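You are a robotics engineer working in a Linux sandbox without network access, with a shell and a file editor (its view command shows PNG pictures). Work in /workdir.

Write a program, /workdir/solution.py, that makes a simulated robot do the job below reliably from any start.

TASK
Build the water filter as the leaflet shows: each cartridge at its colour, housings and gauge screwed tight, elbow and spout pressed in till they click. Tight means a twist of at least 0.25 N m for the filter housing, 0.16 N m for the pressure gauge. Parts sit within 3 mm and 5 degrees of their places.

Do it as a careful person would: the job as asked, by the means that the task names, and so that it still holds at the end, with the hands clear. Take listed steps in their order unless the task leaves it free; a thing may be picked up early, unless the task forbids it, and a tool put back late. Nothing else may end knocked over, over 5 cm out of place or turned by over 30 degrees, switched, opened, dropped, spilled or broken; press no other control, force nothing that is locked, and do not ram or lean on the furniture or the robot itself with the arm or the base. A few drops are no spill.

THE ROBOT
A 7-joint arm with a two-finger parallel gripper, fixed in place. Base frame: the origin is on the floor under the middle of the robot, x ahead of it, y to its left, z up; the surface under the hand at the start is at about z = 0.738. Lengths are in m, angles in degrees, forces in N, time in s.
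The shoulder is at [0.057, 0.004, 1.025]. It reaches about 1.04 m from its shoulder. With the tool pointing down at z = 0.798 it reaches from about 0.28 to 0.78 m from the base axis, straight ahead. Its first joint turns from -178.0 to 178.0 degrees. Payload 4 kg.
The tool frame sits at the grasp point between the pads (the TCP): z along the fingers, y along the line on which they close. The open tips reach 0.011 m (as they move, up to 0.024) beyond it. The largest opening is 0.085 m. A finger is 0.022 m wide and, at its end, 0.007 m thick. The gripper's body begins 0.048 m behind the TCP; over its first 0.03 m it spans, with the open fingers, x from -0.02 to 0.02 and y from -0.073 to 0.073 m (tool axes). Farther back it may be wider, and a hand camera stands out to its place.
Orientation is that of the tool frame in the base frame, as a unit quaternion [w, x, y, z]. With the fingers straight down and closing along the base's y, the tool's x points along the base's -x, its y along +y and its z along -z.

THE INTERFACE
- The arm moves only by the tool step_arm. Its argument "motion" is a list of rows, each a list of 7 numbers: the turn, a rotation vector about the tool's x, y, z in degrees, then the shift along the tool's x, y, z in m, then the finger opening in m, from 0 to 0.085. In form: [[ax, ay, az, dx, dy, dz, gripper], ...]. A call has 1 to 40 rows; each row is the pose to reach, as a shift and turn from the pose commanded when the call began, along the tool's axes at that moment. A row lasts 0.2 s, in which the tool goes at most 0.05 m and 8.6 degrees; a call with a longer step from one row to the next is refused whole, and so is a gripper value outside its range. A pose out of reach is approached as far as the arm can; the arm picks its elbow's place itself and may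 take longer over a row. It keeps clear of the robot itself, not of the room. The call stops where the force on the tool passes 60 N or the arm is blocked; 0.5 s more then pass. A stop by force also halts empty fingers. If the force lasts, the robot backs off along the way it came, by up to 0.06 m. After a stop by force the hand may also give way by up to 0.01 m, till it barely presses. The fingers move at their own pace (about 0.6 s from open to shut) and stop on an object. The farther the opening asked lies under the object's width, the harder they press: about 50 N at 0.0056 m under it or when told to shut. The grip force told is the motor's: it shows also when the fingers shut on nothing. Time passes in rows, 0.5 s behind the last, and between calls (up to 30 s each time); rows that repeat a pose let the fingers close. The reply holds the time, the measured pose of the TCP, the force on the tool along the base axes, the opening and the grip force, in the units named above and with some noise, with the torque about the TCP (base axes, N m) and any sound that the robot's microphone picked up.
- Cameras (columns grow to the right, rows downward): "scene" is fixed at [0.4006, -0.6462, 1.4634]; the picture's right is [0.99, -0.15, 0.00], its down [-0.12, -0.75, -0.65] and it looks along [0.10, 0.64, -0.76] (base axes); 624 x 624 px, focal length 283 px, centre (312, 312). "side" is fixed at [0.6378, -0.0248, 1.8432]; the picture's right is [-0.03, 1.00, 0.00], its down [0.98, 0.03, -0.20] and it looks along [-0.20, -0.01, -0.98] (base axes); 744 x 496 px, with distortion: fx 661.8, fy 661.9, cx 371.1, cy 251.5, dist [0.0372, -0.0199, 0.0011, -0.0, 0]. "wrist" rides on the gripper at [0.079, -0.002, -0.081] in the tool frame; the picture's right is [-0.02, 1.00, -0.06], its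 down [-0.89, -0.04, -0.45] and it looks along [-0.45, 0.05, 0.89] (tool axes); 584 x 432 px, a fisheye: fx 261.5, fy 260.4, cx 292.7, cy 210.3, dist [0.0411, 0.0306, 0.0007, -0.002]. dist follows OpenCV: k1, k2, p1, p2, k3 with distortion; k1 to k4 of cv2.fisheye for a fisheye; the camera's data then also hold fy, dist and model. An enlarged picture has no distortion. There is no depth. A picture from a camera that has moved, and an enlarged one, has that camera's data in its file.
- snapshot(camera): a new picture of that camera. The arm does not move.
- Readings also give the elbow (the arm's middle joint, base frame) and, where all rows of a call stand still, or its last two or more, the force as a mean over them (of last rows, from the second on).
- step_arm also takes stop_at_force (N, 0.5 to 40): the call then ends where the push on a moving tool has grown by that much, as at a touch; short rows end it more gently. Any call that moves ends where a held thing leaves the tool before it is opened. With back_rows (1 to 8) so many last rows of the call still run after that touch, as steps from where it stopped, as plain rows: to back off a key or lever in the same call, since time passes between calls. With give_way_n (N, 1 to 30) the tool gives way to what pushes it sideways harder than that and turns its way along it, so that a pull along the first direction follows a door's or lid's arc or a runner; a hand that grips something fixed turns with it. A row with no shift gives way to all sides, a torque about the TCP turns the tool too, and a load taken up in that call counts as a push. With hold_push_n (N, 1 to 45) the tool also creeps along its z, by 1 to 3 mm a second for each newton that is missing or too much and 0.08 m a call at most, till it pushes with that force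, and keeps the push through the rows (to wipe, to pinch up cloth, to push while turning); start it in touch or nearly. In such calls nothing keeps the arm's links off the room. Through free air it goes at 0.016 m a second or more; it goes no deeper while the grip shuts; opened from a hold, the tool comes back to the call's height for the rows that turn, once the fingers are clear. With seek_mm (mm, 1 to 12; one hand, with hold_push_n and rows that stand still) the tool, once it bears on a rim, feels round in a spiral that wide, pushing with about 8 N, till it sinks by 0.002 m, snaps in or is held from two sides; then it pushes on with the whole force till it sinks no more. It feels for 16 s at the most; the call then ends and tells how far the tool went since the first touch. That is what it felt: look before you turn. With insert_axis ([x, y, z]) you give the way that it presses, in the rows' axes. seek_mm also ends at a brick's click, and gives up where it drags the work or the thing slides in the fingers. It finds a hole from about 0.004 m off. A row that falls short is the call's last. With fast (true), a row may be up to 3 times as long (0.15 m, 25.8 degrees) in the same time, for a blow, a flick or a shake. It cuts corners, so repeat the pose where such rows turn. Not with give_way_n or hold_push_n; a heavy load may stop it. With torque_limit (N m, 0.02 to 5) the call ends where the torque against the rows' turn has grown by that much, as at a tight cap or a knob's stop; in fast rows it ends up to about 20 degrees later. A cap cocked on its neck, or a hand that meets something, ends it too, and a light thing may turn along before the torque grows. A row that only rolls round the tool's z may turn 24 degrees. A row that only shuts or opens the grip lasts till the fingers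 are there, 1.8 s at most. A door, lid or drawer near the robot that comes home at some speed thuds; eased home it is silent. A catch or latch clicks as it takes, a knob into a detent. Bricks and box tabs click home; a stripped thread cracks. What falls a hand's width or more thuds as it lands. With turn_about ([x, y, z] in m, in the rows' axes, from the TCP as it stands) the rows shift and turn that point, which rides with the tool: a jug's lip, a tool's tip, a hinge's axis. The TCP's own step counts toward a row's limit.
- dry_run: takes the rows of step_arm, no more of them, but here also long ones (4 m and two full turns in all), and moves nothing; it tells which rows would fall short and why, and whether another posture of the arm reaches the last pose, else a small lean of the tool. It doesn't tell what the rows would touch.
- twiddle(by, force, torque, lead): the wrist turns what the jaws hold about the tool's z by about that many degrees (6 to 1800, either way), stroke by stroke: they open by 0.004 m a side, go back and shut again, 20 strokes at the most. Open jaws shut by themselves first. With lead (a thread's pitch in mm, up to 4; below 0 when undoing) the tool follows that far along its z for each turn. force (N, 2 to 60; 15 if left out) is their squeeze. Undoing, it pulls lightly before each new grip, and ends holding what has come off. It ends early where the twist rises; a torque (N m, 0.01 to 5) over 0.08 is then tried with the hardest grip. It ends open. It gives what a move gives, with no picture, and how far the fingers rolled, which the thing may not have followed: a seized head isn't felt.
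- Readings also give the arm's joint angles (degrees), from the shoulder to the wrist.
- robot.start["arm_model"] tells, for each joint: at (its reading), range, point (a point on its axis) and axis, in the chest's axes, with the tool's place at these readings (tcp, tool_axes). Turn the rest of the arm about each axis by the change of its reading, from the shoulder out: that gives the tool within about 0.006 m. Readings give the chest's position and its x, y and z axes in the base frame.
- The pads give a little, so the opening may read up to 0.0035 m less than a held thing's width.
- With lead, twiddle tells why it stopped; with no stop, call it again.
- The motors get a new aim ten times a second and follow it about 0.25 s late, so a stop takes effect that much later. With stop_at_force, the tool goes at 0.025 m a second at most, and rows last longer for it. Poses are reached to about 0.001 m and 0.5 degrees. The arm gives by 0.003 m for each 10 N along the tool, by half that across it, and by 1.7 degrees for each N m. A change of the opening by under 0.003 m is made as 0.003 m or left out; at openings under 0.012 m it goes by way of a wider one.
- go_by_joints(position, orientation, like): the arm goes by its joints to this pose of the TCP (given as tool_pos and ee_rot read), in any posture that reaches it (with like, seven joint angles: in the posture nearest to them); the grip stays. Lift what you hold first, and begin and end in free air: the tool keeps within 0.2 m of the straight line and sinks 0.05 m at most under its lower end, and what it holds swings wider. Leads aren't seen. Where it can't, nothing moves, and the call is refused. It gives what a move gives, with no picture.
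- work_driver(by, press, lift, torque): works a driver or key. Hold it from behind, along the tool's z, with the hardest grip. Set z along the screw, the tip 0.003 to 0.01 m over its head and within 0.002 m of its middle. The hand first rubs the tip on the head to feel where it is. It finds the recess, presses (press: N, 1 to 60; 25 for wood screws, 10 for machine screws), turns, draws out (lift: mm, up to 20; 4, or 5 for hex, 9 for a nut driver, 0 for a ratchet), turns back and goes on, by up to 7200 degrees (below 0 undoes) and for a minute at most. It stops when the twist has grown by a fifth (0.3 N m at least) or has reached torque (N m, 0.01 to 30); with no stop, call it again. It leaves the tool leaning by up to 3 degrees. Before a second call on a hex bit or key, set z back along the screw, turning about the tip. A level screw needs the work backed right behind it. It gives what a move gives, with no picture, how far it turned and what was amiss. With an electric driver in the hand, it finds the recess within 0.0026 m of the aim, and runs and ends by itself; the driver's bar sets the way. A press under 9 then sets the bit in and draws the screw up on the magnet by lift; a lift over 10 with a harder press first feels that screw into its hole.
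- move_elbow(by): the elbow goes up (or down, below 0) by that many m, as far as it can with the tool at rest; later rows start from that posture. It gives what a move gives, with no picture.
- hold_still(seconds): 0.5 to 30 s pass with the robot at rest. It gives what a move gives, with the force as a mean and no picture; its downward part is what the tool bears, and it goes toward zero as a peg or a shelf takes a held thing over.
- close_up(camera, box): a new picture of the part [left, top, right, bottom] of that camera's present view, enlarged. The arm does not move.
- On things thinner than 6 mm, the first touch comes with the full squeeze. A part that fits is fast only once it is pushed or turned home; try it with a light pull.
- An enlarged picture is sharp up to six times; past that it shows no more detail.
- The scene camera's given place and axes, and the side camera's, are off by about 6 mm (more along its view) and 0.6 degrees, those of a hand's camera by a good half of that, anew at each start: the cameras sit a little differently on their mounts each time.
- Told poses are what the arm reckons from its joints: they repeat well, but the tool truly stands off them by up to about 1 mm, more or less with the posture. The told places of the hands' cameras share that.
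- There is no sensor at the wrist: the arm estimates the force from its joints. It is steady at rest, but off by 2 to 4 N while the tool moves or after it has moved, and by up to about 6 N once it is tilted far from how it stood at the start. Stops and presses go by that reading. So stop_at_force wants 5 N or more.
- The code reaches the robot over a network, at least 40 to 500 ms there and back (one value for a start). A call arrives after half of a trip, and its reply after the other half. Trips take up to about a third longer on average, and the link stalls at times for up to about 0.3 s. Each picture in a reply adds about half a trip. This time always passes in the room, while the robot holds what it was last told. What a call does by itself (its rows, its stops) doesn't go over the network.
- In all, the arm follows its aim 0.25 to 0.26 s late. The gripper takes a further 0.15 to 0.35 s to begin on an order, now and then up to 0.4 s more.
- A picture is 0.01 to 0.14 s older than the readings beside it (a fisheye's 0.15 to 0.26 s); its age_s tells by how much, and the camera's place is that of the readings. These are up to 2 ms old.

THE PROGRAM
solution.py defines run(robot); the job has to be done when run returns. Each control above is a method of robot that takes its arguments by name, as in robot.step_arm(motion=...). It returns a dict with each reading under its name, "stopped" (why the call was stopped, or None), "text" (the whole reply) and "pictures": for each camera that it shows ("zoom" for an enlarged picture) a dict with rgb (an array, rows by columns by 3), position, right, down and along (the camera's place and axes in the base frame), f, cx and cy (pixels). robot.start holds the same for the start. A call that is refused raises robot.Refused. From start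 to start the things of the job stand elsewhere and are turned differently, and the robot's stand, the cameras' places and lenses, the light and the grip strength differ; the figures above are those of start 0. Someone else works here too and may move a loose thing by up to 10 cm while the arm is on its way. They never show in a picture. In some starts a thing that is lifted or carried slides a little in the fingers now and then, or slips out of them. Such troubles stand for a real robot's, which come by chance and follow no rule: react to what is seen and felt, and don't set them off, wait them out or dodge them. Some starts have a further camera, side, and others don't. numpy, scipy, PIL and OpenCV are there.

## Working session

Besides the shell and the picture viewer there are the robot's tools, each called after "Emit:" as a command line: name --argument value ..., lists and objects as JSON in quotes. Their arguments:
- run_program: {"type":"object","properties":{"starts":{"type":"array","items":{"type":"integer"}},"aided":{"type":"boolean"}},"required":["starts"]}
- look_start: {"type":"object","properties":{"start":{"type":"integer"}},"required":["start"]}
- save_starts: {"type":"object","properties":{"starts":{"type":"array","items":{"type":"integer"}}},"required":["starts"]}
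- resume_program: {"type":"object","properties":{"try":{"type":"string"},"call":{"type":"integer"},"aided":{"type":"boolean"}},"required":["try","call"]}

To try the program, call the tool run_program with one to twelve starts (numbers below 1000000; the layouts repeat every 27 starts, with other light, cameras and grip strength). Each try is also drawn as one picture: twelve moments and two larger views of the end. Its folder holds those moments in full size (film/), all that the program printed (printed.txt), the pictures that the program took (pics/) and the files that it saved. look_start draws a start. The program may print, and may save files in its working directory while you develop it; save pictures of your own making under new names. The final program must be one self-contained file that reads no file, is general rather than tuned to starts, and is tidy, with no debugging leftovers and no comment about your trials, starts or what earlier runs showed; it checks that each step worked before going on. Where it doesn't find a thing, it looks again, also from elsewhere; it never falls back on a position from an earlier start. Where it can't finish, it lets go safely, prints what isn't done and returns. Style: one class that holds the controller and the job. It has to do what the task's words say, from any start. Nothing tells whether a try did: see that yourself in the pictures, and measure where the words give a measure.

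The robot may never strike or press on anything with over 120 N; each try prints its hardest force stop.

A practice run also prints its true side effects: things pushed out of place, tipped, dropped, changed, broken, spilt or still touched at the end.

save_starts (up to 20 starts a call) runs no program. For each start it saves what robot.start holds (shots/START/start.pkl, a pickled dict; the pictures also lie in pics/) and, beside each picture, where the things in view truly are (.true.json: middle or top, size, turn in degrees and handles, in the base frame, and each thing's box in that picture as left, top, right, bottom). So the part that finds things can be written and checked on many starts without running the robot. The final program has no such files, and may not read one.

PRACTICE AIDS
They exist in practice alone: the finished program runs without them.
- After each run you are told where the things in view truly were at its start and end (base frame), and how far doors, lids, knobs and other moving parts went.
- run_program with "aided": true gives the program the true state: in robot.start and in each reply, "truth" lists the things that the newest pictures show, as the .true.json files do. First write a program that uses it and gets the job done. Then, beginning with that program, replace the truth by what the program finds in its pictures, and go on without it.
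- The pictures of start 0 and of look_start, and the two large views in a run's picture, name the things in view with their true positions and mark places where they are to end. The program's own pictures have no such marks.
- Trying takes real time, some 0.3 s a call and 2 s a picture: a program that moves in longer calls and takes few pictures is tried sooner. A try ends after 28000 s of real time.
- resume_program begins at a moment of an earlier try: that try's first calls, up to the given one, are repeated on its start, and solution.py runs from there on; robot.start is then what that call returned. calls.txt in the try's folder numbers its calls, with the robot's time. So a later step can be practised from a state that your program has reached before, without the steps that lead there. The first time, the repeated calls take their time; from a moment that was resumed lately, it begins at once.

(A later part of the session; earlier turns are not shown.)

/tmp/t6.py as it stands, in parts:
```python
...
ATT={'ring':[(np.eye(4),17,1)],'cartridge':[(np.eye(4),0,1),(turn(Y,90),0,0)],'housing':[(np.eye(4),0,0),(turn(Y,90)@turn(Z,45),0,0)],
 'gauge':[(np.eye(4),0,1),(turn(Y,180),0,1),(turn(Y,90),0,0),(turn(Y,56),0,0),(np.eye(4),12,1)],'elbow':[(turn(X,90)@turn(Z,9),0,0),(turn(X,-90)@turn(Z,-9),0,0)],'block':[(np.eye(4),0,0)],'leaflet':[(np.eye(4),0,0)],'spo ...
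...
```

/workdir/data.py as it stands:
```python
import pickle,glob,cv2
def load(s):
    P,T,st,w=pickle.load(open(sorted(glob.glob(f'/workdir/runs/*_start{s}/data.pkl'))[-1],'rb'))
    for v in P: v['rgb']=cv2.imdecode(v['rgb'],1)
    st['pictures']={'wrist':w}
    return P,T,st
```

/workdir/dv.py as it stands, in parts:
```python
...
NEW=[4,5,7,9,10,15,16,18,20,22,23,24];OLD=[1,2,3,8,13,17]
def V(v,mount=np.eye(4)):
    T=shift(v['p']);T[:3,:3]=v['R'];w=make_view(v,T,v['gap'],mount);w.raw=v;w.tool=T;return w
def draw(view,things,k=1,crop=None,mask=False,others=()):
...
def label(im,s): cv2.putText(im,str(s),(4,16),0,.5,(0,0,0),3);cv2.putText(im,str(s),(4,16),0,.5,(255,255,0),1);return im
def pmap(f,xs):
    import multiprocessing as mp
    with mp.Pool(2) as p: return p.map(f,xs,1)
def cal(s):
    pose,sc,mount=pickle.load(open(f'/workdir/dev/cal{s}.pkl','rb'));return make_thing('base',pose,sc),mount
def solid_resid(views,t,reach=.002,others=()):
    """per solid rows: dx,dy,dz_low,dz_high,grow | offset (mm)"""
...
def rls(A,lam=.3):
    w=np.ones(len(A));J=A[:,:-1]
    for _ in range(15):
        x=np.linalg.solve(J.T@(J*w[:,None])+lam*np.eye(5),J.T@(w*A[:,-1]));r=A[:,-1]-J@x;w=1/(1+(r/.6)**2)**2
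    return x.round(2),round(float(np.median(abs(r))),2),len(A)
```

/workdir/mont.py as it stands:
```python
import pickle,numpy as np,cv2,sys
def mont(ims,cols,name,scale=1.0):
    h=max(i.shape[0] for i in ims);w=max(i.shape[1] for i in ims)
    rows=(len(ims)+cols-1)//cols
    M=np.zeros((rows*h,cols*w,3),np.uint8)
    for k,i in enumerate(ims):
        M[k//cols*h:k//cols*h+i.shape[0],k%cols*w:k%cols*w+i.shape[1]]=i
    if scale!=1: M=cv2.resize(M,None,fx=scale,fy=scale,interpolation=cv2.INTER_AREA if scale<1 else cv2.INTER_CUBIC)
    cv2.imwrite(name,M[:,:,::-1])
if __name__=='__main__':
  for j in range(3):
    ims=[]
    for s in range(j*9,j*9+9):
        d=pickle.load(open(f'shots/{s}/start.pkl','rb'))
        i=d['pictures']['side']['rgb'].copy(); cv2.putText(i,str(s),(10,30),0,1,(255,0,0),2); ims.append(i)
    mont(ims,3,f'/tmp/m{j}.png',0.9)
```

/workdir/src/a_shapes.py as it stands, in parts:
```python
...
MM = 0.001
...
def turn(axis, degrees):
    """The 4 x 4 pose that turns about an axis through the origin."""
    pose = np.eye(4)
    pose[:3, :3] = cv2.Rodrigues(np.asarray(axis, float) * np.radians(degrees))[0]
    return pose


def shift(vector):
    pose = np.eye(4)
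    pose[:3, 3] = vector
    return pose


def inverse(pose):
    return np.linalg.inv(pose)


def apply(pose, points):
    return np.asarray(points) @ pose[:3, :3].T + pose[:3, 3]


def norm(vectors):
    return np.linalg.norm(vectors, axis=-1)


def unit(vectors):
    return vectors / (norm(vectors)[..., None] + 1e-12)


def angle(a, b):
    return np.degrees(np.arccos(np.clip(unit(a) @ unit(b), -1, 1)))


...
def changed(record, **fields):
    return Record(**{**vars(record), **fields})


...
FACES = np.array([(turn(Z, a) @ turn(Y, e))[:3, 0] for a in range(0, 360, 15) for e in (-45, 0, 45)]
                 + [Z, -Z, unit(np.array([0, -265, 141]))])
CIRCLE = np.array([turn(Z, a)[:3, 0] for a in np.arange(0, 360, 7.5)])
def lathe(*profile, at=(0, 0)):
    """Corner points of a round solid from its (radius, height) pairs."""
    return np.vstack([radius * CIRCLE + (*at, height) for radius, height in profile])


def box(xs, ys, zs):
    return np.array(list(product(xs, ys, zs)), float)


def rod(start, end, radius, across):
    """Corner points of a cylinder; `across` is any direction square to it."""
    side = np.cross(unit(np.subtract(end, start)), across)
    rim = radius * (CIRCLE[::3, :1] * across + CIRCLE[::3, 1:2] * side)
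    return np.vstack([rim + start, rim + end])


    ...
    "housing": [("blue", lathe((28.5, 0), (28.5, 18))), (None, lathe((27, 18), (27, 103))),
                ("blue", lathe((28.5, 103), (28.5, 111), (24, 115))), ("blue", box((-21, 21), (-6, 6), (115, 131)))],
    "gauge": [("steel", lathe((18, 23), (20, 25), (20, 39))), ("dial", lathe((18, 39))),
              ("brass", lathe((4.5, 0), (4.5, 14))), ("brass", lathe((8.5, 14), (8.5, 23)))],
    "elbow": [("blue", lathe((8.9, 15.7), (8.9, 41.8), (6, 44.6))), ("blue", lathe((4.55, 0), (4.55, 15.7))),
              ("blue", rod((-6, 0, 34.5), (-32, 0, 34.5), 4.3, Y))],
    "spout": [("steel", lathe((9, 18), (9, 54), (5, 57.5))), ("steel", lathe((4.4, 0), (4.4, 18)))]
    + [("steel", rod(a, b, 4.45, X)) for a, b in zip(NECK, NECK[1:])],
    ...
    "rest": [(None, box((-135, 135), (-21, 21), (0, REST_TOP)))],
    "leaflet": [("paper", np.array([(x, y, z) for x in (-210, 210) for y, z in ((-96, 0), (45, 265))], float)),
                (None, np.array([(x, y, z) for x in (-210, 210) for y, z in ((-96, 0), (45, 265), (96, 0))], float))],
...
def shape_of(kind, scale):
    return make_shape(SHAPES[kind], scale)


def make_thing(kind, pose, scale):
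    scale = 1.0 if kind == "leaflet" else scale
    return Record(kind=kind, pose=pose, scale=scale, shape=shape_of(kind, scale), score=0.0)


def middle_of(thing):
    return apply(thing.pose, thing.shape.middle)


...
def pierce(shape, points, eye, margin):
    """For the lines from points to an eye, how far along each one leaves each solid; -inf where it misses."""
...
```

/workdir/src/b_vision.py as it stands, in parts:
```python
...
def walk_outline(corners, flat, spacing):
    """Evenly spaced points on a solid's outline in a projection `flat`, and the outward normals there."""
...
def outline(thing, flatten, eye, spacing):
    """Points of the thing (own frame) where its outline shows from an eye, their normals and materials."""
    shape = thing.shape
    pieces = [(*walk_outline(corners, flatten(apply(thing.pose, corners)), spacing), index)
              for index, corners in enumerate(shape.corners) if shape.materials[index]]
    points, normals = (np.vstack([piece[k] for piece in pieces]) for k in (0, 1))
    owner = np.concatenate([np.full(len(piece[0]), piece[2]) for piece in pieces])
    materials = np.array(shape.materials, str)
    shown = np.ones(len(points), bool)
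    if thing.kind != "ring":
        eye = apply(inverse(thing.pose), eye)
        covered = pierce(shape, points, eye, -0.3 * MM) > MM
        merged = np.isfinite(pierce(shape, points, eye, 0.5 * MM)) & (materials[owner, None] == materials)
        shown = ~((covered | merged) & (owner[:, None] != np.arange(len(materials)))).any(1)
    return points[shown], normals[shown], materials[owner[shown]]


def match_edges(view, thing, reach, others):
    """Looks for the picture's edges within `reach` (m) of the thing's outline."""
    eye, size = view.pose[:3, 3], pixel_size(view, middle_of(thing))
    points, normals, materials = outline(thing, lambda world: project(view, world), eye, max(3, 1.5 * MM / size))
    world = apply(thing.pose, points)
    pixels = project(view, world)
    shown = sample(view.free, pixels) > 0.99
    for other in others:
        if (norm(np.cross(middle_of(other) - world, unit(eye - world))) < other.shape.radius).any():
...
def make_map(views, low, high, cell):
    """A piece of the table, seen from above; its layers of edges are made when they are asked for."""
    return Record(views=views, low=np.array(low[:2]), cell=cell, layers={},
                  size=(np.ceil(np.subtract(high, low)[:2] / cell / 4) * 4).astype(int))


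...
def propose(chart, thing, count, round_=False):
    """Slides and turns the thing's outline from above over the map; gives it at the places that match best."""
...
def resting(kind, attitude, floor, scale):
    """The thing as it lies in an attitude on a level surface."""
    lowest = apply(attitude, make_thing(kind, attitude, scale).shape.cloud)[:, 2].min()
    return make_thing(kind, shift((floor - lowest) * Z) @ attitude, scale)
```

View /tmp/a.png

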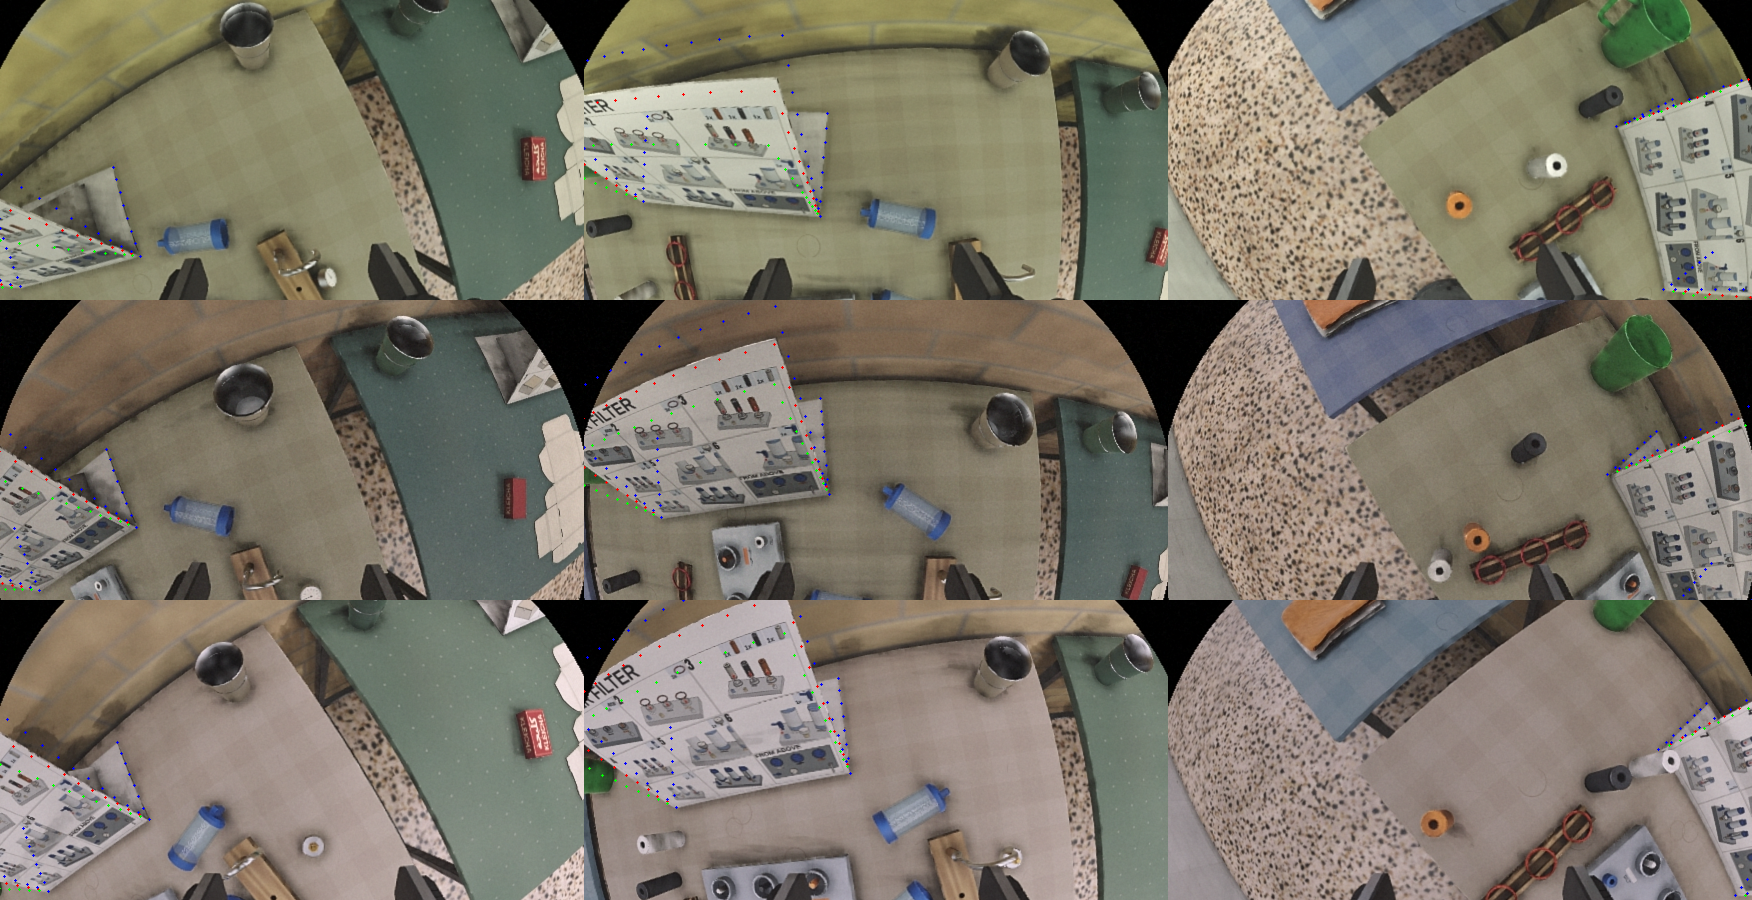

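```bash
cd /workdir && python - <<'E'
s=open('/workdir/src/a_shapes.py').read()
s=s.replace("unit(np.array([0, -265, 141]))","-turn(X, -30)[:3, 1]").replace("(45, 265)","(57, 265)")
open('/workdir/src/a_shapes.py','w').write(s)
E
time ./py /tmp/t6.py
```

```text
multiprocessing.pool.RemoteTraceback: 
"""
Traceback (most recent call last):
  File "/tmp/t6.py", line 9, in go
    C=[p for A,h,r in atts for p in propose(coarse if kind in('leaflet',) else fine,resting(kind,A,z+h*MM*b.scale,b.scale),6,r)];t1=time.time()
                                    ~~~~~~~^^^^^^^^^^^^^^^^^^^^^^^^^^^^^^^^^^^^^^^^^^^^^^^^^^^^^^^^^^^^^^^^^^^^^^^^^^^^^^^^^^^^
  File "/workdir/src/b_vision.py", line 206, in propose
    border = int(abs(spots).max()) + 2
                 ~~~~~~~~~~~~~~^^
ValueError: zero-size array to reduction operation maximum which has no identity
"""

The above exception was the direct cause of the following exception:

Traceback (most recent call last):
  File "/tmp/t6.py", line 18, in <module>
    print('\n'.join(pmap(go,NEW+OLD)))
                    ~~~~^^^^^^^^^^^^
  File "/workdir/dv.py", line 29, in pmap
    with mp.Pool(2) as p: return p.map(f,xs,1)
                                 ~~~~~^^^^^^^^
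ValueError: zero-size array to reduction operation maximum which has no identity

real	0m13.201s
user	0m24.665s
sys	0m1.292s
```

```bash
cd /workdir && cat > /tmp/t8.py <<'E'
from dv import *
exec(open('/tmp/t6.py').read().split('def go')[0])
for k,atts in ATT.items():
    for A,h,r in atts:
        t=resting(k,A,.74,1.);p,n,m=outline(t,lambda world: world[:, :2] / (50 - world[:, 2:]) * 50 / .003,50*Z,2);print(k,{str(a):int((m==a).sum()) for a in set(m)})
E
./py /tmp/t8.py
```

```text
ring {'red': 30, 'not red': 26}
cartridge {'core': 19}
cartridge {'core': 46, 'hole': 12}
housing {}
housing {'blue': 52}
gauge {'steel': 21, 'dial': 19}
gauge {'steel': 21, 'brass': 9}
gauge {'steel': 18, 'brass': 11, 'dial': 12}
gauge {'steel': 20, 'brass': 5, 'dial': 15}
gauge {'steel': 21, 'dial': 19}
elbow {'blue': 27}
elbow {'blue': 27}
block {'wood': 98, 'hole': 18}
leaflet {'paper': 194}
spout {'steel': 18}
```

```bash
cd /workdir && python - <<'E'
s=open('/workdir/src/a_shapes.py').read()
s=s.replace("box((-21, 21), (-6, 6), (115, 131))","box((-21, 21), (-6, 6), (114, 131))").replace("(4.5, 0), (4.5, 14))","(4.5, 0), (4.5, 15))").replace("(4.55, 0), (4.55, 15.7)","(4.55, 0), (4.55, 17)").replace("(4.4, 0), (4.4, 18)","(4.4, 0), (4.4, 19)")
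s=s.replace('''    side = np.cross(unit(np.subtract(end, start)), across)
    rim = radius * (CIRCLE[::3, :1] * across + CIRCLE[::3, 1:2] * side)
    return np.vstack([rim + start, rim + end])''','''    along = unit(np.subtract(end, start))
    rim = radius * CIRCLE[::3, :2] @ [across, np.cross(along, across)]
    return np.vstack([rim + start - along, rim + end + along])''').replace('''Corner points of a cylinder; `across`''','''Corner points of a cylinder that juts 1 mm past both ends; `across`''').replace("(-32, 0, 34.5)","(-31, 0, 34.5)")
open('/workdir/src/a_shapes.py','w').write(s)
s=open('/workdir/src/b_vision.py').read()
a=s.index("    shape = thing.shape\n    pieces");b=s.index("def match_edges")
s=s[:a]+'''    shape, eye = thing.shape, apply(inverse(thing.pose), eye)
    pieces = [(*walk_outline(corners, flatten(apply(thing.pose, corners)), spacing), index)
              for index, corners in enumerate(shape.corners)
              if shape.materials[index] and (np.ptp(corners[:, 2]) or abs(unit(eye - corners[0])[2]) > 0.3)]
    points, normals = (np.vstack([piece[k] for piece in pieces]) for k in (0, 1))
    owner = np.concatenate([np.full(len(piece[0]), piece[2]) for piece in pieces])[:, None]
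    materials = np.array(shape.materials, str)
    leaves = pierce(shape, points, eye, -0.5 * MM)
    hides = (leaves > MM) | (np.isfinite(leaves) & (materials[owner] == materials))
    shown = ~(hides & (owner != np.arange(len(materials)))).any(1) | (thing.kind == "ring")
    return points[shown], normals[shown], materials[owner[shown, 0]]


'''+s[b:]
open('/workdir/src/b_vision.py','w').write(s)
E
time ./py /tmp/t6.py
```

```text
== 4
ring +76/53 +77/51 +74/51 -16/18 (0.1,0.1) | cartr +84/69 +73/76 +72/75 -51/48 (0.6,0.2) | housi +56/62 +58/60 +48/56 -29/17 (0.7,0.7) | gauge +92/41 -31/40 (1.0,0.5) | elbow +80/70 -41/25 (0.1,0.2) | block +67/71 -43/47 (0.2,0.1) | leafl +54/69 -38/40 (0.5,0.1) | spout -46/34 -47/31 (0.7,0.2) | 
== 5
ring +75/45 +75/42 +70/45 -25/22 | cartr +80/77 +83/64 +58/83 -46/49 | housi +59/59 +66/40 +53/47 -45/26 | gauge +92/48 -30/41 | elbow +82/64 -31/29 | block +59/53 -42/37 | leafl +39/82 -37/30 | spout -50/40 -47/38 | 
== 7
ring +55/53 +52/54 +49/56 -12/16 | cartr +91/72 +74/82 +68/80 -42/49 | housi +54/56 +52/57 +45/56 -42/38 | gauge +92/47 -31/44 | elbow +80/67 -40/27 | block +62/62 -42/47 | leafl +64/74 -48/49 | spout -54/29 -48/32 | 
== 9
ring +74/52 +67/52 +66/50 -15/18 | cartr +87/80 +95/70 +69/86 -48/52 | housi +52/56 +48/56 +48/56 -39/21 | gauge +45/55 -32/40 | elbow +82/72 -36/29 | block +66/68 -48/49 | leafl +53/82 -40/41 | spout -48/26 -47/24 | 
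== 10
ring +72/57 +69/55 +71/54 -18/15 | cartr +82/80 +75/86 +90/70 -44/53 | housi +59/52 +53/55 +49/52 -29/21 | gauge +66/47 -32/38 | elbow +83/63 -39/26 | block +64/58 -45/45 | leafl -42/31 -41/29 | spout -49/31 -48/27 | 
== 15
ring +59/52 +59/51 +57/47 -17/18 | cartr +73/70 +75/67 +61/78 -50/49 | housi +59/55 +56/52 +59/43 -49/34 | gauge +86/52 -33/38 | elbow +82/65 -45/24 | block +62/60 -41/47 | leafl +55/70 -40/77 | spout -49/35 -51/30 | 
== 16
ring +69/50 +66/50 +65/45 -14/22 | cartr +89/72 +79/76 +65/84 -43/55 | housi +57/58 +53/61 +49/57 -37/41 | gauge +93/51 -34/41 | elbow +80/74 -34/25 | block +66/64 -45/49 | leafl +66/61 -47/49 | spout -44/32 -42/32 | 
== 18
ring +63/56 +64/55 +59/52 -18/17 | cartr +72/82 +78/73 +79/65 -51/45 | housi +57/52 +59/50 +55/48 -40/28 | gauge +75/51 -39/41 | elbow +82/65 -40/26 | block +66/63 -43/44 | leafl +70/63 -54/42 | spout -48/29 -50/23 | 
== 20
ring +72/51 +68/53 +65/55 -13/14 | cartr +88/68 +77/71 +64/77 -46/42 | housi +58/64 +53/61 +47/59 -33/35 | gauge +70/44 -32/33 | elbow +83/68 -33/29 | block +64/64 -47/48 | leafl +62/68 -46/64 | spout -45/28 -48/23 | 
== 22
ring +50/46 +48/46 +47/44 -14/17 | cartr +79/67 +66/76 +85/58 -48/47 | housi +58/65 +55/61 +48/55 -33/13 | gauge +77/38 -33/39 | elbow +78/66 -33/23 | block +64/61 -44/42 | leafl +60/66 -42/47 | spout -45/40 -49/25 | 
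== 23
ring +57/49 +54/50 +55/46 -21/22 | cartr +78/76 +82/64 +65/81 -50/36 | housi +54/51 +50/47 +58/37 -41/28 | gauge +89/45 -31/36 | elbow +82/67 -38/25 | block +41/49 -31/25 | leafl +49/64 -41/64 | spout -52/24 -46/26 | 
== 24
ring +67/55 +66/52 +59/48 -15/17 | cartr +81/83 +91/70 +73/82 -49/50 | housi +57/63 +61/55 +51/54 -33/41 | gauge +65/52 -34/43 | elbow +81/66 -40/23 | block +65/68 -41/49 | leafl +45/87 -39/59 | spout -50/24 -46/24 | 
== 1
ring +80/53 +78/52 +77/50 -17/19 | cartr +81/81 +85/71 +69/71 -45/53 | housi +56/59 +55/58 +53/54 -41/38 | gauge +76/42 -31/38 | elbow +71/50 -41/23 | block +63/63 -42/43 | leafl +42/77 -36/50 | spout -51/26 -51/23 | 
== 2
ring +64/50 +61/49 +62/45 -13/15 | cartr +88/68 +77/77 +64/78 -41/44 | housi +57/62 +52/63 +56/57 -40/36 | gauge -34/38 -33/36 | elbow +82/67 -37/29 | block +55/64 -38/49 | leafl +41/88 -30/40 | spout -53/40 -52/35 | 
== 3
ring +64/59 +64/58 +64/55 -13/17 | cartr +85/68 +69/81 +68/77 -58/42 | housi +58/62 +59/59 +49/53 -40/35 | gauge +93/45 -30/43 | elbow +83/68 -41/27 | block +64/59 -43/43 | leafl +41/87 -33/49 | spout -50/33 -48/30 | 
== 8
ring +63/53 +62/54 +66/43 -21/30 | cartr +93/72 +76/80 +82/72 -53/48 | housi +54/66 +50/62 +68/38 -35/39 | gauge +44/54 -29/39 | elbow +85/68 -51/35 | block +70/59 -44/42 | leafl +40/87 -35/35 | spout -53/36 -51/33 | 
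== 13
ring +51/44 +49/42 +49/41 -22/25 | cartr +90/66 +75/74 +65/73 -47/45 | housi +57/55 +68/42 +48/53 -31/35 | gauge +93/47 -31/30 | elbow +60/49 -42/27 | block +38/48 -29/31 | leafl +57/63 -42/69 | spout -48/37 -47/32 | 
== 17
ring +55/51 +48/53 +34/54 -19/30 | cartr +67/91 +44/78 -44/50 -46/47 | housi +53/54 +51/55 +49/49 -37/28 | gauge +94/50 -38/39 | elbow +79/69 -36/26 | block +64/67 -40/47 | leafl +62/66 -44/40 | spout -53/34 -51/30 | 
real	0m58.213s
user	1m53.504s
sys	0m1.816s
```

```bash
cd /workdir && cat > /tmp/t9.py <<'E'
from dv import *
exec(open('/tmp/t6.py').read().split('def go')[0])
def go(s):
    P,T,st=load(s);b,m=cal(s);z=b.pose[2,3];G={};out=[]
    for i,v in enumerate(P):
        if 'want' in v: G.setdefault(tuple(v['want']['centre']),[]).append(i)
    tb=[t for t in T if 'block' in t['name']][0];blk=make_thing('block',shift([*tb['centre'][:2],z])@turn(Z,tb['yaw']),b.scale)
    for c,I in G.items():
        t=P[I[0]]['want'];kind=[k for k in ATT if k in t['name']]
        if not kind or len(I)<2 or 'cup' in t['name'] or 'jug' in t['name']: continue
        kind=kind[0];vs=[V(P[i],m) for i in I]
        if kind=='spout':
            p=make_thing(kind,turn(Z,t['yaw'])@turn(X,4),b.scale);C=[changed(p,pose=shift(c-middle_of(p))@p.pose)]
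        else:
            ch=make_map(vs,np.subtract(c,.1),np.add(c,.1),.002)
            C=[p for A,h,r in ATT[kind] for p in propose(ch,resting(kind,A,z+h*MM*b.scale,b.scale),4,r) if norm((middle_of(p)-c)[:2])<.02]
        F=[fit(vs,changed(p,pose=p.pose@turn(Z,a)),(5,5,3,5,5,10),(6,4,3,2,1.5),others=[blk,b]) for p in C for a in ((0,45,90,135) if kind=='housing' else (0,))]
        if not F: print('none',s,kind);continue
        f=max(F,key=lambda f:f.score);out.append((s,kind,I,f.pose,f.score,(middle_of(f)-c)*1e3,angle(f.pose[:3,2],Z),t['tilt'],solid_resid(vs,f,.002,[blk]),[label(draw(v,[f],crop=300,others=[blk]),f'{s} {f.score:.2f}') for v in vs]))
    return out
R=sum(pmap(go,NEW+OLD),[]);pickle.dump(R,open('/tmp/fits.pkl','wb'))
ims=[]
for kind in ATT:
    r=[x for x in R if x[1]==kind]
    if not r: continue
    E=np.array([x[5] for x in r]);print(kind,len(r),'score',np.percentile([x[4] for x in r],[0,10,50,100]).round(2),'err',np.median(E,0).round(1),abs(E).max(0).round(1),'tilt err',np.percentile([abs(x[6]-x[7]) for x in r],[50,90,100]).round(1))
    for k in range(len(SHAPES[kind])):
        A=[x[8][k] for x in r if k in x[8]]
        if A: print('   ',k,SHAPES[kind][k][0],*rls(np.vstack(A)))
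    r.sort(key=lambda x:x[4]);ims+=[r[i][9][0] for i in (0,1,2,len(r)//2,-2,-1)]
mont(ims,6,'/tmp/a.png')
E
time ./py /tmp/t9.py
```

```text
ring 18 score [0.52 0.66 0.88 0.94] err [-0.5 -0.5  0.1] [1.2 2.  2.8] tilt err [1.2 2.6 7. ]
    0 red [-0.01 -0.   -0.64  0.6  -0.08] 0.15 4369
    1 not red [-0.06 -0.02  0.   -0.01 -0.14] 0.14 3705
cartridge 51 score [0.54 0.58 0.64 0.73] err [-0.3 -0.2 -0.5] [2.6 1.7 3.2] tilt err [0.2 0.7 0.9]
    0 core [ 0.06  0.03  1.51 -0.52  0.45] 0.22 14366
    1 hole [ 0.12  0.12  0.   -1.03  0.01] 0.2 3184
housing 54 score [0.42 0.48 0.55 0.65] err [-0.   0.  -0.7] [2.5 2.3 5. ] tilt err [1.1 1.8 2.5]
    0 blue [ 0.09  0.03 -0.09  0.2  -0.2 ] 0.21 9413
    2 blue [ 0.55  0.07 -1.48  1.11 -1.56] 0.46 5378
    3 blue [-0.01  0.01 -0.   -0.31 -0.1 ] 0.37 2558
gauge 18 score [0.48 0.52 0.6  0.76] err [-0.  -0.6 -0.5] [2.1 2.6 2.5] tilt err [1.6 7.6 9.4]
    0 steel [-0.    0.04 -0.42 -0.01 -0.  ] 0.32 3187
    1 dial [ 0.03  0.05 -0.    0.32  0.2 ] 0.26 1563
    2 brass [-0.09 -0.    0.69  0.   -0.05] 0.14 198
    3 brass [-0.11 -0.09 -1.3  -1.83 -0.37] 0.35 491
elbow 18 score [0.65 0.74 0.84 0.88] err [-0.3  0.1  0.1] [1.7 1.3 2.9] tilt err [0.9 1.5 2.1]
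    0 blue [ 0.03  0.08 -0.28  0.08 -0.21] 0.17 1844
    1 blue [ 0.05  0.05  0.12 -0.   -0.02] 0.14 900
    2 blue [ 0.05  0.03  0.16 -0.07 -0.01] 0.1 1297
spout 18 score [0.6  0.61 0.63 0.7 ] err [ 0.2  0.2 -1.4] [1.7 1.6 5. ] tilt err [0.2 0.5 0.8]
    0 steel [-0.13  0.02 -0.37  2.7  -0.02] 0.28 1416
    2 steel [ 0.04  0.13 -0.   -0.07 -0.1 ] 0.17 1327
    3 steel [ 0.12  0.14  0.83 -1.33 -0.07] 0.15 764
    4 steel [-0.01 -0.07  0.18 -0.57 -0.03] 0.15 854
    5 steel [-0.03  0.19 -0.59  0.1  -0.08] 0.18 883
    6 steel [-0.   -0.15  0.64 -0.32  0.07] 0.25 627
    7 steel [ 0.49 -0.44  1.86  0.22  0.01] 0.57 571
    8 steel [-0.1  -0.27  0.84  1.19 -0.22] 0.72 553
    9 steel [-0.09  0.14  0.93 -0.34 -0.09] 0.31 536
real	0m20.287s
user	0m39.141s
sys	0m0.397s
```

View /tmp/a.png

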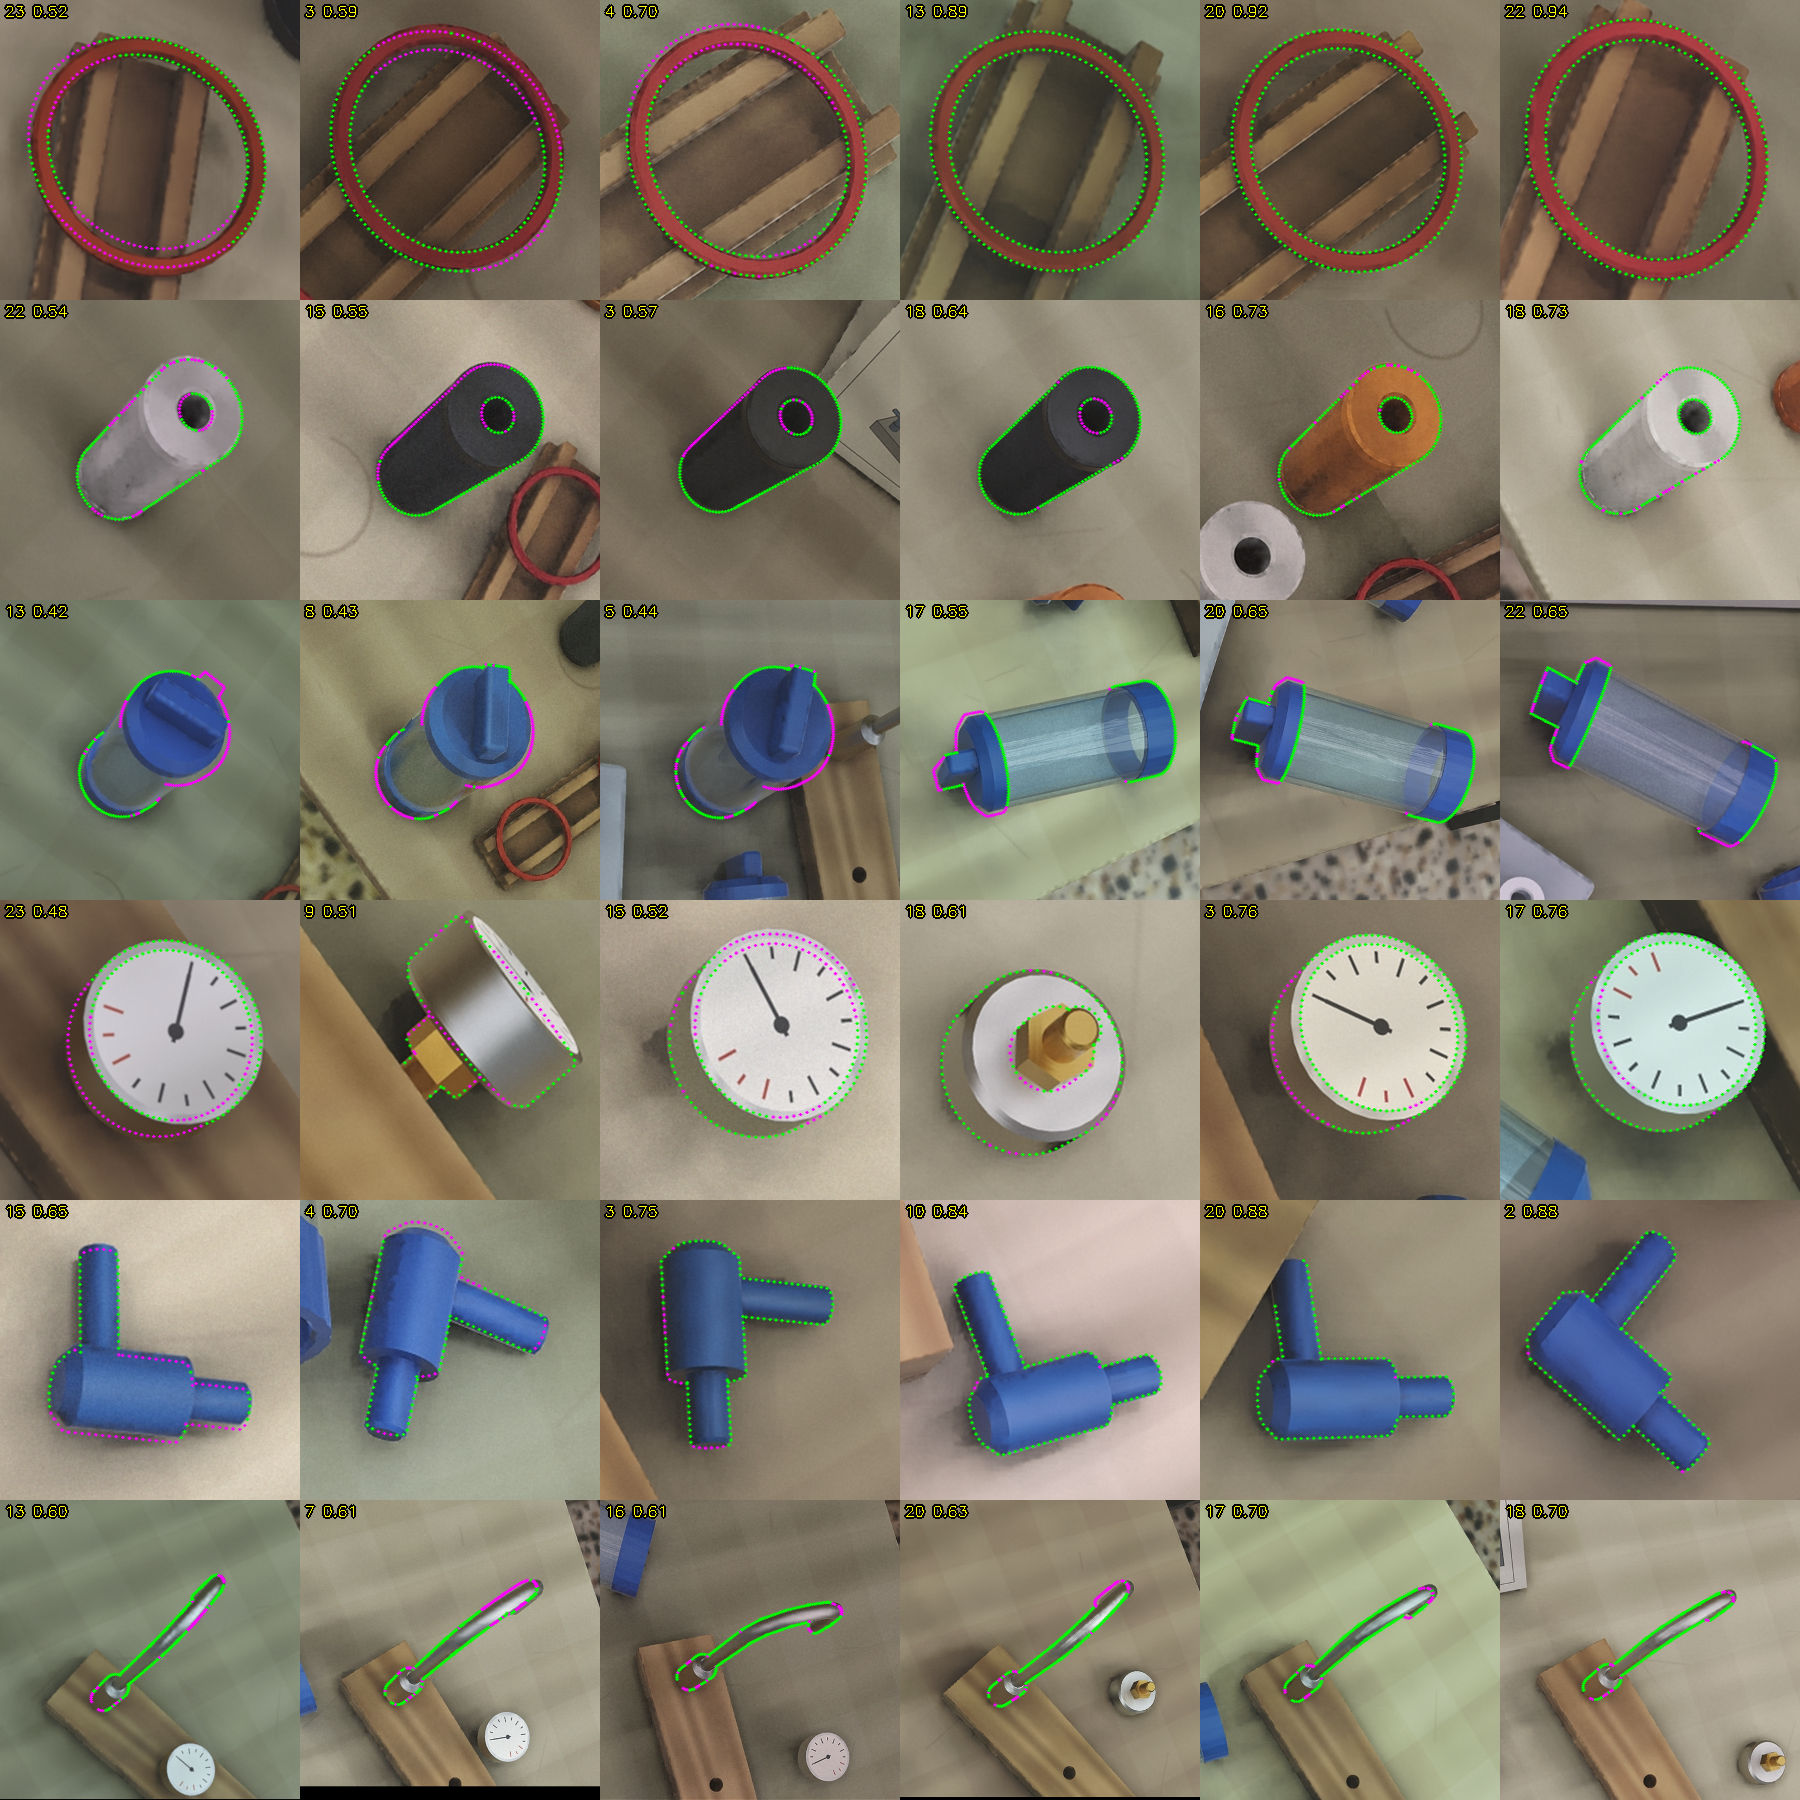

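```bash
cd /workdir && cat > /tmp/t10.py <<'E'
from dv import *
R=pickle.load(open('/tmp/fits.pkl','rb'))
for s in (23,3,15,9):
    P,T,st=load(s);b,m=cal(s)
    cams=np.array([v['R'].T@(v['position']-v['p']) for v in P]);cams-=np.median(cams,0)
    for x in R:
        if x[0]!=s or x[1] in('spout',): continue
        f=make_thing(x[1],x[3],b.scale);o=''
        for i in x[2]:
            v=V(P[i],m);g=fit([v],f,(3,3,0,0,0,0),(3,2,1.5),axes=v.pose);o+=f"{((middle_of(g)-middle_of(f))@v.pose[:3,:2]*1e3).round(1)} {g.score:.2f} settle {(cams[i]*1e3).round(1)} | "
        print(s,x[1],middle_of(f)[:2].round(2),x[5].round(1),o)
E
./py /tmp/t10.py
```

```text
23 elbow [ 0.55 -0.38] [-0.5  0.1  0.6] [ 0.  -0.1] 0.73 settle [ 0.  -0.2 -0.2] | [-0.   0.2] 0.84 settle [-0.2  0.2 -0.1] | 
23 housing [ 0.43 -0.21] [-1.9  0.7  2.4] [0.  0.1] 0.47 settle [0.  0.4 0.1] | [-0.  -0.1] 0.51 settle [ 0.1 -0.3 -0.1] | 
23 gauge [ 0.63 -0.32] [ 1.6 -2.6 -2.2] [0. 0.] 0.54 settle [-0.1  0.3  0.1] | [-0.3  0.5] 0.37 settle [ 0.  -0.2  0. ] | 
23 housing [ 0.59 -0.2 ] [-2.   1.8  2.4] [ 0.1 -0.2] 0.49 settle [ 0.2 -0.1  0. ] | [-0.2  0.2] 0.45 settle [ 0.  -0.2  0.6] | 
23 housing [ 0.7  -0.14] [-1.2 -0.6  2.1] [-0.   0.3] 0.46 settle [-0.2  0.2  0.2] | [-0.  -0.1] 0.52 settle [-0.1 -0.2  0.1] | 
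23 cartridge [0.78 0.25] [-0.4  0.4  0.6] [-0.1  0.2] 0.65 settle [-0.3  0.6  0.3] | [-0.1 -0.1] 0.65 settle [ 0.  -0.2  0.5] | 
23 ring [0.71 0.29] [-0.4  0.4 -0.1] [0.3 1.2] 0.52 settle [-1.3  0.3  0.5] | [ 0.  -0.3] 0.56 settle [ 0.8  0.2 -0.1] | 
23 cartridge [0.62 0.39] [-0.7  0.3 -0.9] [-0.2  0.1] 0.67 settle [-0.1  0.2  0.2] | [ 0.5 -0.2] 0.63 settle [ 0.1  0.5 -0.1] | 
23 cartridge [0.47 0.35] [-1.1 -0.2  0.5] [-0.1  0.1] 0.65 settle [ 0.4  0.2 -0. ] | [ 0.1 -0.2] 0.65 settle [-0.1 -0.2 -0.3] | 
3 elbow [ 0.53 -0.22] [ 0.1 -0.4  0.5] [ 0.  -0.2] 0.75 settle [0.1 0.2 0.1] | [-0.1  0.2] 0.78 settle [-0.  -0.2 -0. ] | 
3 gauge [ 0.6 -0.2] [-0.3 -0.9  0.6] [-0.  -0.1] 0.73 settle [-0.1 -0.  -0.1] | [0.  0.1] 0.80 settle [ 0.1 -0.  -0.3] | 
3 housing [ 0.49 -0.01] [ 0.3 -0.7  0.9] [ 0.1 -0.1] 0.60 settle [0.1 0.1 0. ] | [0.1 0.3] 0.57 settle [ 0.  -0.6  0.1] | 
3 housing [0.65 0.02] [ 0.4 -1.2  0.6] [ 0.1 -0.1] 0.62 settle [ 0.1  0.1 -0.1] | [-0.1  0.1] 0.56 settle [ 0.1  0.2 -0. ] | 
3 housing [0.9  0.05] [-0.  -2.3  1.7] [-0.1  0.1] 0.53 settle [-0.1  0.6  0. ] | [-0.  -0.1] 0.52 settle [-0.2 -0.2  0. ] | 
3 cartridge [0.64 0.57] [ 0.6 -1.1 -0. ] [-0.3 -0.4] 0.58 settle [-0.2  0.2  0.2] | [-0.1  0.3] 0.58 settle [ 0.1  0.  -0.1] | 
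3 ring [0.53 0.48] [ 1.1 -0.7 -0.7] [ 0.  -0.9] 0.66 settle [ 0.7  0.1 -0.4] | [-0.   0.7] 0.75 settle [ 0.1 -0.1  0. ] | 
3 cartridge [0.47 0.58] [ 0.8 -0.6 -0.5] [-0.2 -0. ] 0.62 settle [ 0.   0.1 -0. ] | [0.2 0. ] 0.68 settle [ 0.2 -0.1  0.2] | 
3 cartridge [0.36 0.58] [ 0.2  0.1 -0.7] [-0.1 -0.3] 0.70 settle [-0.2 -0.1 -0. ] | [-0.1  0.2] 0.71 settle [ 0.2 -0.2  0. ] | 
15 elbow [ 0.47 -0.17] [-0.5  0.2 -1.1] [ 0.1 -1.2] 0.85 settle [-0.1 -0.   0.1] | [-0.   0.1] 0.87 settle [ 0.2 -0.2  0.1] | 
15 gauge [ 0.65 -0.2 ] [ 0.6 -1.6 -2.4] [-0.4 -0.4] 0.49 settle [-0.2  0.1 -0.1] | [0.  0.1] 0.56 settle [ 0.  -0.3 -0.1] | 
15 housing [ 0.44 -0.07] [ 1.2 -0.4 -3.1] [-0.  -0.2] 0.59 settle [ 0.  -0.1 -0.1] | [-0.1  1.7] 0.47 settle [ 0.1 -0.2  0.2] | 
15 housing [ 0.56 -0.02] [ 0.4 -0.9 -1.2] [ 0.2 -0.1] 0.57 settle [0.1 0.1 0.2] | [-0.2  0.1] 0.52 settle [-0.  -0.1  0.3] | 
15 housing [0.68 0.15] [ 0.9  0.4 -3.6] [ 0.2 -0.1] 0.65 settle [ 0.1 -0.1  0. ] | [-0.4  0.2] 0.59 settle [ 0.1 -0.1  0.3] | 
15 cartridge [0.68 0.55] [ 1.1  0.  -2. ] [ 0.1 -0.2] 0.64 settle [ 0.   0.  -0.3] | [0.2 0.5] 0.68 settle [ 0.1 -0.3  0.1] | 
15 ring [0.57 0.48] [ 0.7 -0.5 -0.1] [ 0.  -0.4] 0.90 settle [ 0.1  0.2 -0.4] | [-0.1  0.3] 0.91 settle [-0.1 -0.6  0. ] | 
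15 cartridge [0.54 0.54] [ 0.7  0.2 -3.2] [-0.5 -0.3] 0.55 settle [-0.2  0.1 -0.2] | [0.  0.2] 0.58 settle [-0.1  0.  -0.3] | 
15 cartridge [0.38 0.47] [ 0.3  0.6 -2.1] [-0.1 -0.8] 0.64 settle [ 0.1 -0.3 -0.1] | [0.  0.5] 0.67 settle [-0.2  0.2  0.2] | 
9 gauge [ 0.45 -0.33] [ 0.9  1.6 -0.5] [-0.4  0.7] 0.50 settle [ 0.  -0.1 -0.1] | [-0.  -0.1] 0.48 settle [-0.1  0.4 -0. ] | 
9 elbow [ 0.39 -0.21] [0.2 0.1 1. ] [ 0.  -0.1] 0.84 settle [ 0.2 -0.1 -0.2] | [-0.  0.] 0.86 settle [-0.1 -0.  -0.2] | 
9 housing [ 0.49 -0.15] [0.8 0.3 2.2] [ 0.2 -0.1] 0.51 settle [0.3 0.  0.2] | [-0.1  0.2] 0.56 settle [-0.4  0.1  0.2] | 
9 housing [ 0.66 -0.19] [0.6 0.3 1.6] [0.4 0.1] 0.52 settle [0.1 0.4 0. ] | [-0.1  0. ] 0.56 settle [-0.  -0.3 -0.1] | 
9 housing [ 0.39 -0.09] [ 0.4 -0.4 -1.6] [ 0.1 -0. ] 0.52 settle [ 0.1 -0.   0.2] | [-0.  0.] 0.54 settle [-0.1 -0.   0.1] | 
9 ring [0.73 0.27] [ 0.  -0.8  0.7] [ 0. -0.] 0.89 settle [0.  0.4 0. ] | [-0.  0.] 0.91 settle [ 0.2 -0.1  0.2] | 
9 cartridge [0.67 0.4 ] [ 0.5 -0.5 -0.7] [-0.2 -0.2] 0.69 settle [ 0.1 -0.  -0.2] | [0.  0.3] 0.69 settle [-0.2 -0.1  0.1] | 
9 cartridge [0.52 0.47] [-0.1 -0.9  0. ] [-0.2 -0.2] 0.67 settle [-0.2  0.1 -0. ] | [0.1 0.2] 0.72 settle [ 0.1 -0.2  0.1] | 
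```

```bash
cd /workdir && cat > /tmp/t11.py <<'E'
from dv import *
R=pickle.load(open('/tmp/fits.pkl','rb'))
def neck(x): return [(0,0,57),(0,0,x[0]),(0,-x[1],x[2]),(0,-x[3],x[4]),(0,-x[5],x[6]),(0,-x[7],x[8]),(0,-x[9],x[10]),(0,-x[11],x[12]),(0,-x[13],x[14])]
M={'housing':(lambda x:[("blue", lathe((x[0], 0), (x[0], x[1]))), (None, lathe((x[2], x[1]), (x[2], x[3]))),("blue", lathe((x[2], x[3]), (x[2], x[4]), (x[5], x[6]))), ("blue", box((-x[7], x[7]), (-x[8], x[8]), (x[6]-1, x[9])))],[28.3,18,27,102,110,22.5,115,21,6,130.7]),
'cartridge':(lambda x:[("core", lathe((x[1], 0),(x[0],x[2]),(x[0],100-x[2]), (x[1], 100))), ("hole", lathe((x[3], 100-x[4]))), ("hole", lathe((x[3], x[4])))],[18.9,17.5,1.5,6.5,1]),
'gauge':(lambda x:[("steel", lathe((18, x[0]-2), (x[2], x[0]), (x[2], x[1]),(18,x[1]+2))), ("dial", lathe((x[2], x[1]))),("dial", lathe((x[2], x[0]))),("hole",lathe((x[3],x[4]))),("brass", lathe((x[5], 0), (x[5], x[7]+1))), ("brass", lathe((x[6], x[7]), (x[6], x[0]-2)))],[25,37,20,1.7,39.5,4.5,8.2,13]),
'spout':(lambda x:[("steel", lathe((9, x[15]), (9, x[16]), (x[17], x[18]))), ("steel", lathe((4.4, 0), (4.4, 19)))]+[("steel", rod(a, b, 4.45, X)) for a, b in zip(neck(x), neck(x)[1:])],[128,4,142,15,151,28,153,41,151,53,143,56,128,56,116,18,55,6,58])}
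def go(kind):
    f,x=M[kind];x=np.array(x,float);D=[];seen=set()
    for r in R:
        if r[1]==kind and r[0] not in seen and r[0] in ((2,8,9,18,20,3,17,1,24) if kind=='gauge' else (4,5,9,16,20,22,8,17)):
            seen.add(r[0]);P,T,st=load(r[0]);b,m=cal(r[0]);tb=[t for t in T if 'block' in t['name']][0];blk=make_thing('block',shift([*tb['centre'][:2],b.pose[2,3]])@turn(Z,tb['yaw']),b.scale)
            D.append([[V(P[i],m) for i in r[2]],r[3],b.scale,[blk]])
    def setx(x): SHAPES[kind]=f(x);shape_of.cache_clear()
    def obj(x):
        setx(x);ms=[match_edges(v,make_thing(kind,p,s),.002,o) for vs,p,s,o in D for v in vs];return np.mean(np.concatenate([m.strength/(1+(m.offset*m.size/.0006)**2) for m in ms if m]))
    for st in(1.5,1,1,.6,.4,.25,.15):
        setx(x);F=[fit(d[0],make_thing(kind,d[1],d[2]),(2,2,2,3,3,10),(3,2,1.5),others=d[3]) for d in D]
        for d,g in zip(D,F): d[1]=g.pose
        o=obj(x)
        for k in range(len(x)):
            for sg in(1,-1):
                y=x.copy();y[k]+=sg*st;o2=obj(y)
                if o2>o+2e-4: x,o=y,o2;break
    return f'{kind} {x.round(1)} {np.round([g.score for g in F],2)}',[draw(d[0][k%2],[g],crop=300,others=d[3]) for k,(d,g) in enumerate(zip(D,F))][:6]
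O=pmap(go,list(M));print('\n'.join(o[0] for o in O));mont(sum([o[1] for o in O],[]),6,'/tmp/a.png')
E
time ./py /tmp/t11.py
```

```text
housing [ 28.3  18.   26.8 102.  109.2  20.8 115.   19.1   5.6 129.4] [0.73 0.78 0.73 0.75 0.79 0.76 0.81 0.82]
cartridge [18.9 17.2  1.1  6.5  2.5] [0.74 0.78 0.78 0.86 0.77 0.81 0.67 0.84]
gauge [24.6 38.6 20.   1.8 40.5  4.2  8.2 13. ] [0.67 0.54 0.58 0.58 0.53 0.57 0.62 0.7  0.68]
spout [129.5   4.8 142.6  16.9 151.   29.1 153.   45.4 151.8  54.5 143.6  56.  129.6  55.8 118.6  16.5  57.9   6.   58.2] [0.75 0.77 0.81 0.77 0.75 0.75 0.78 0.85]
real	0m19.736s
user	0m29.860s
sys	0m0.463s
```

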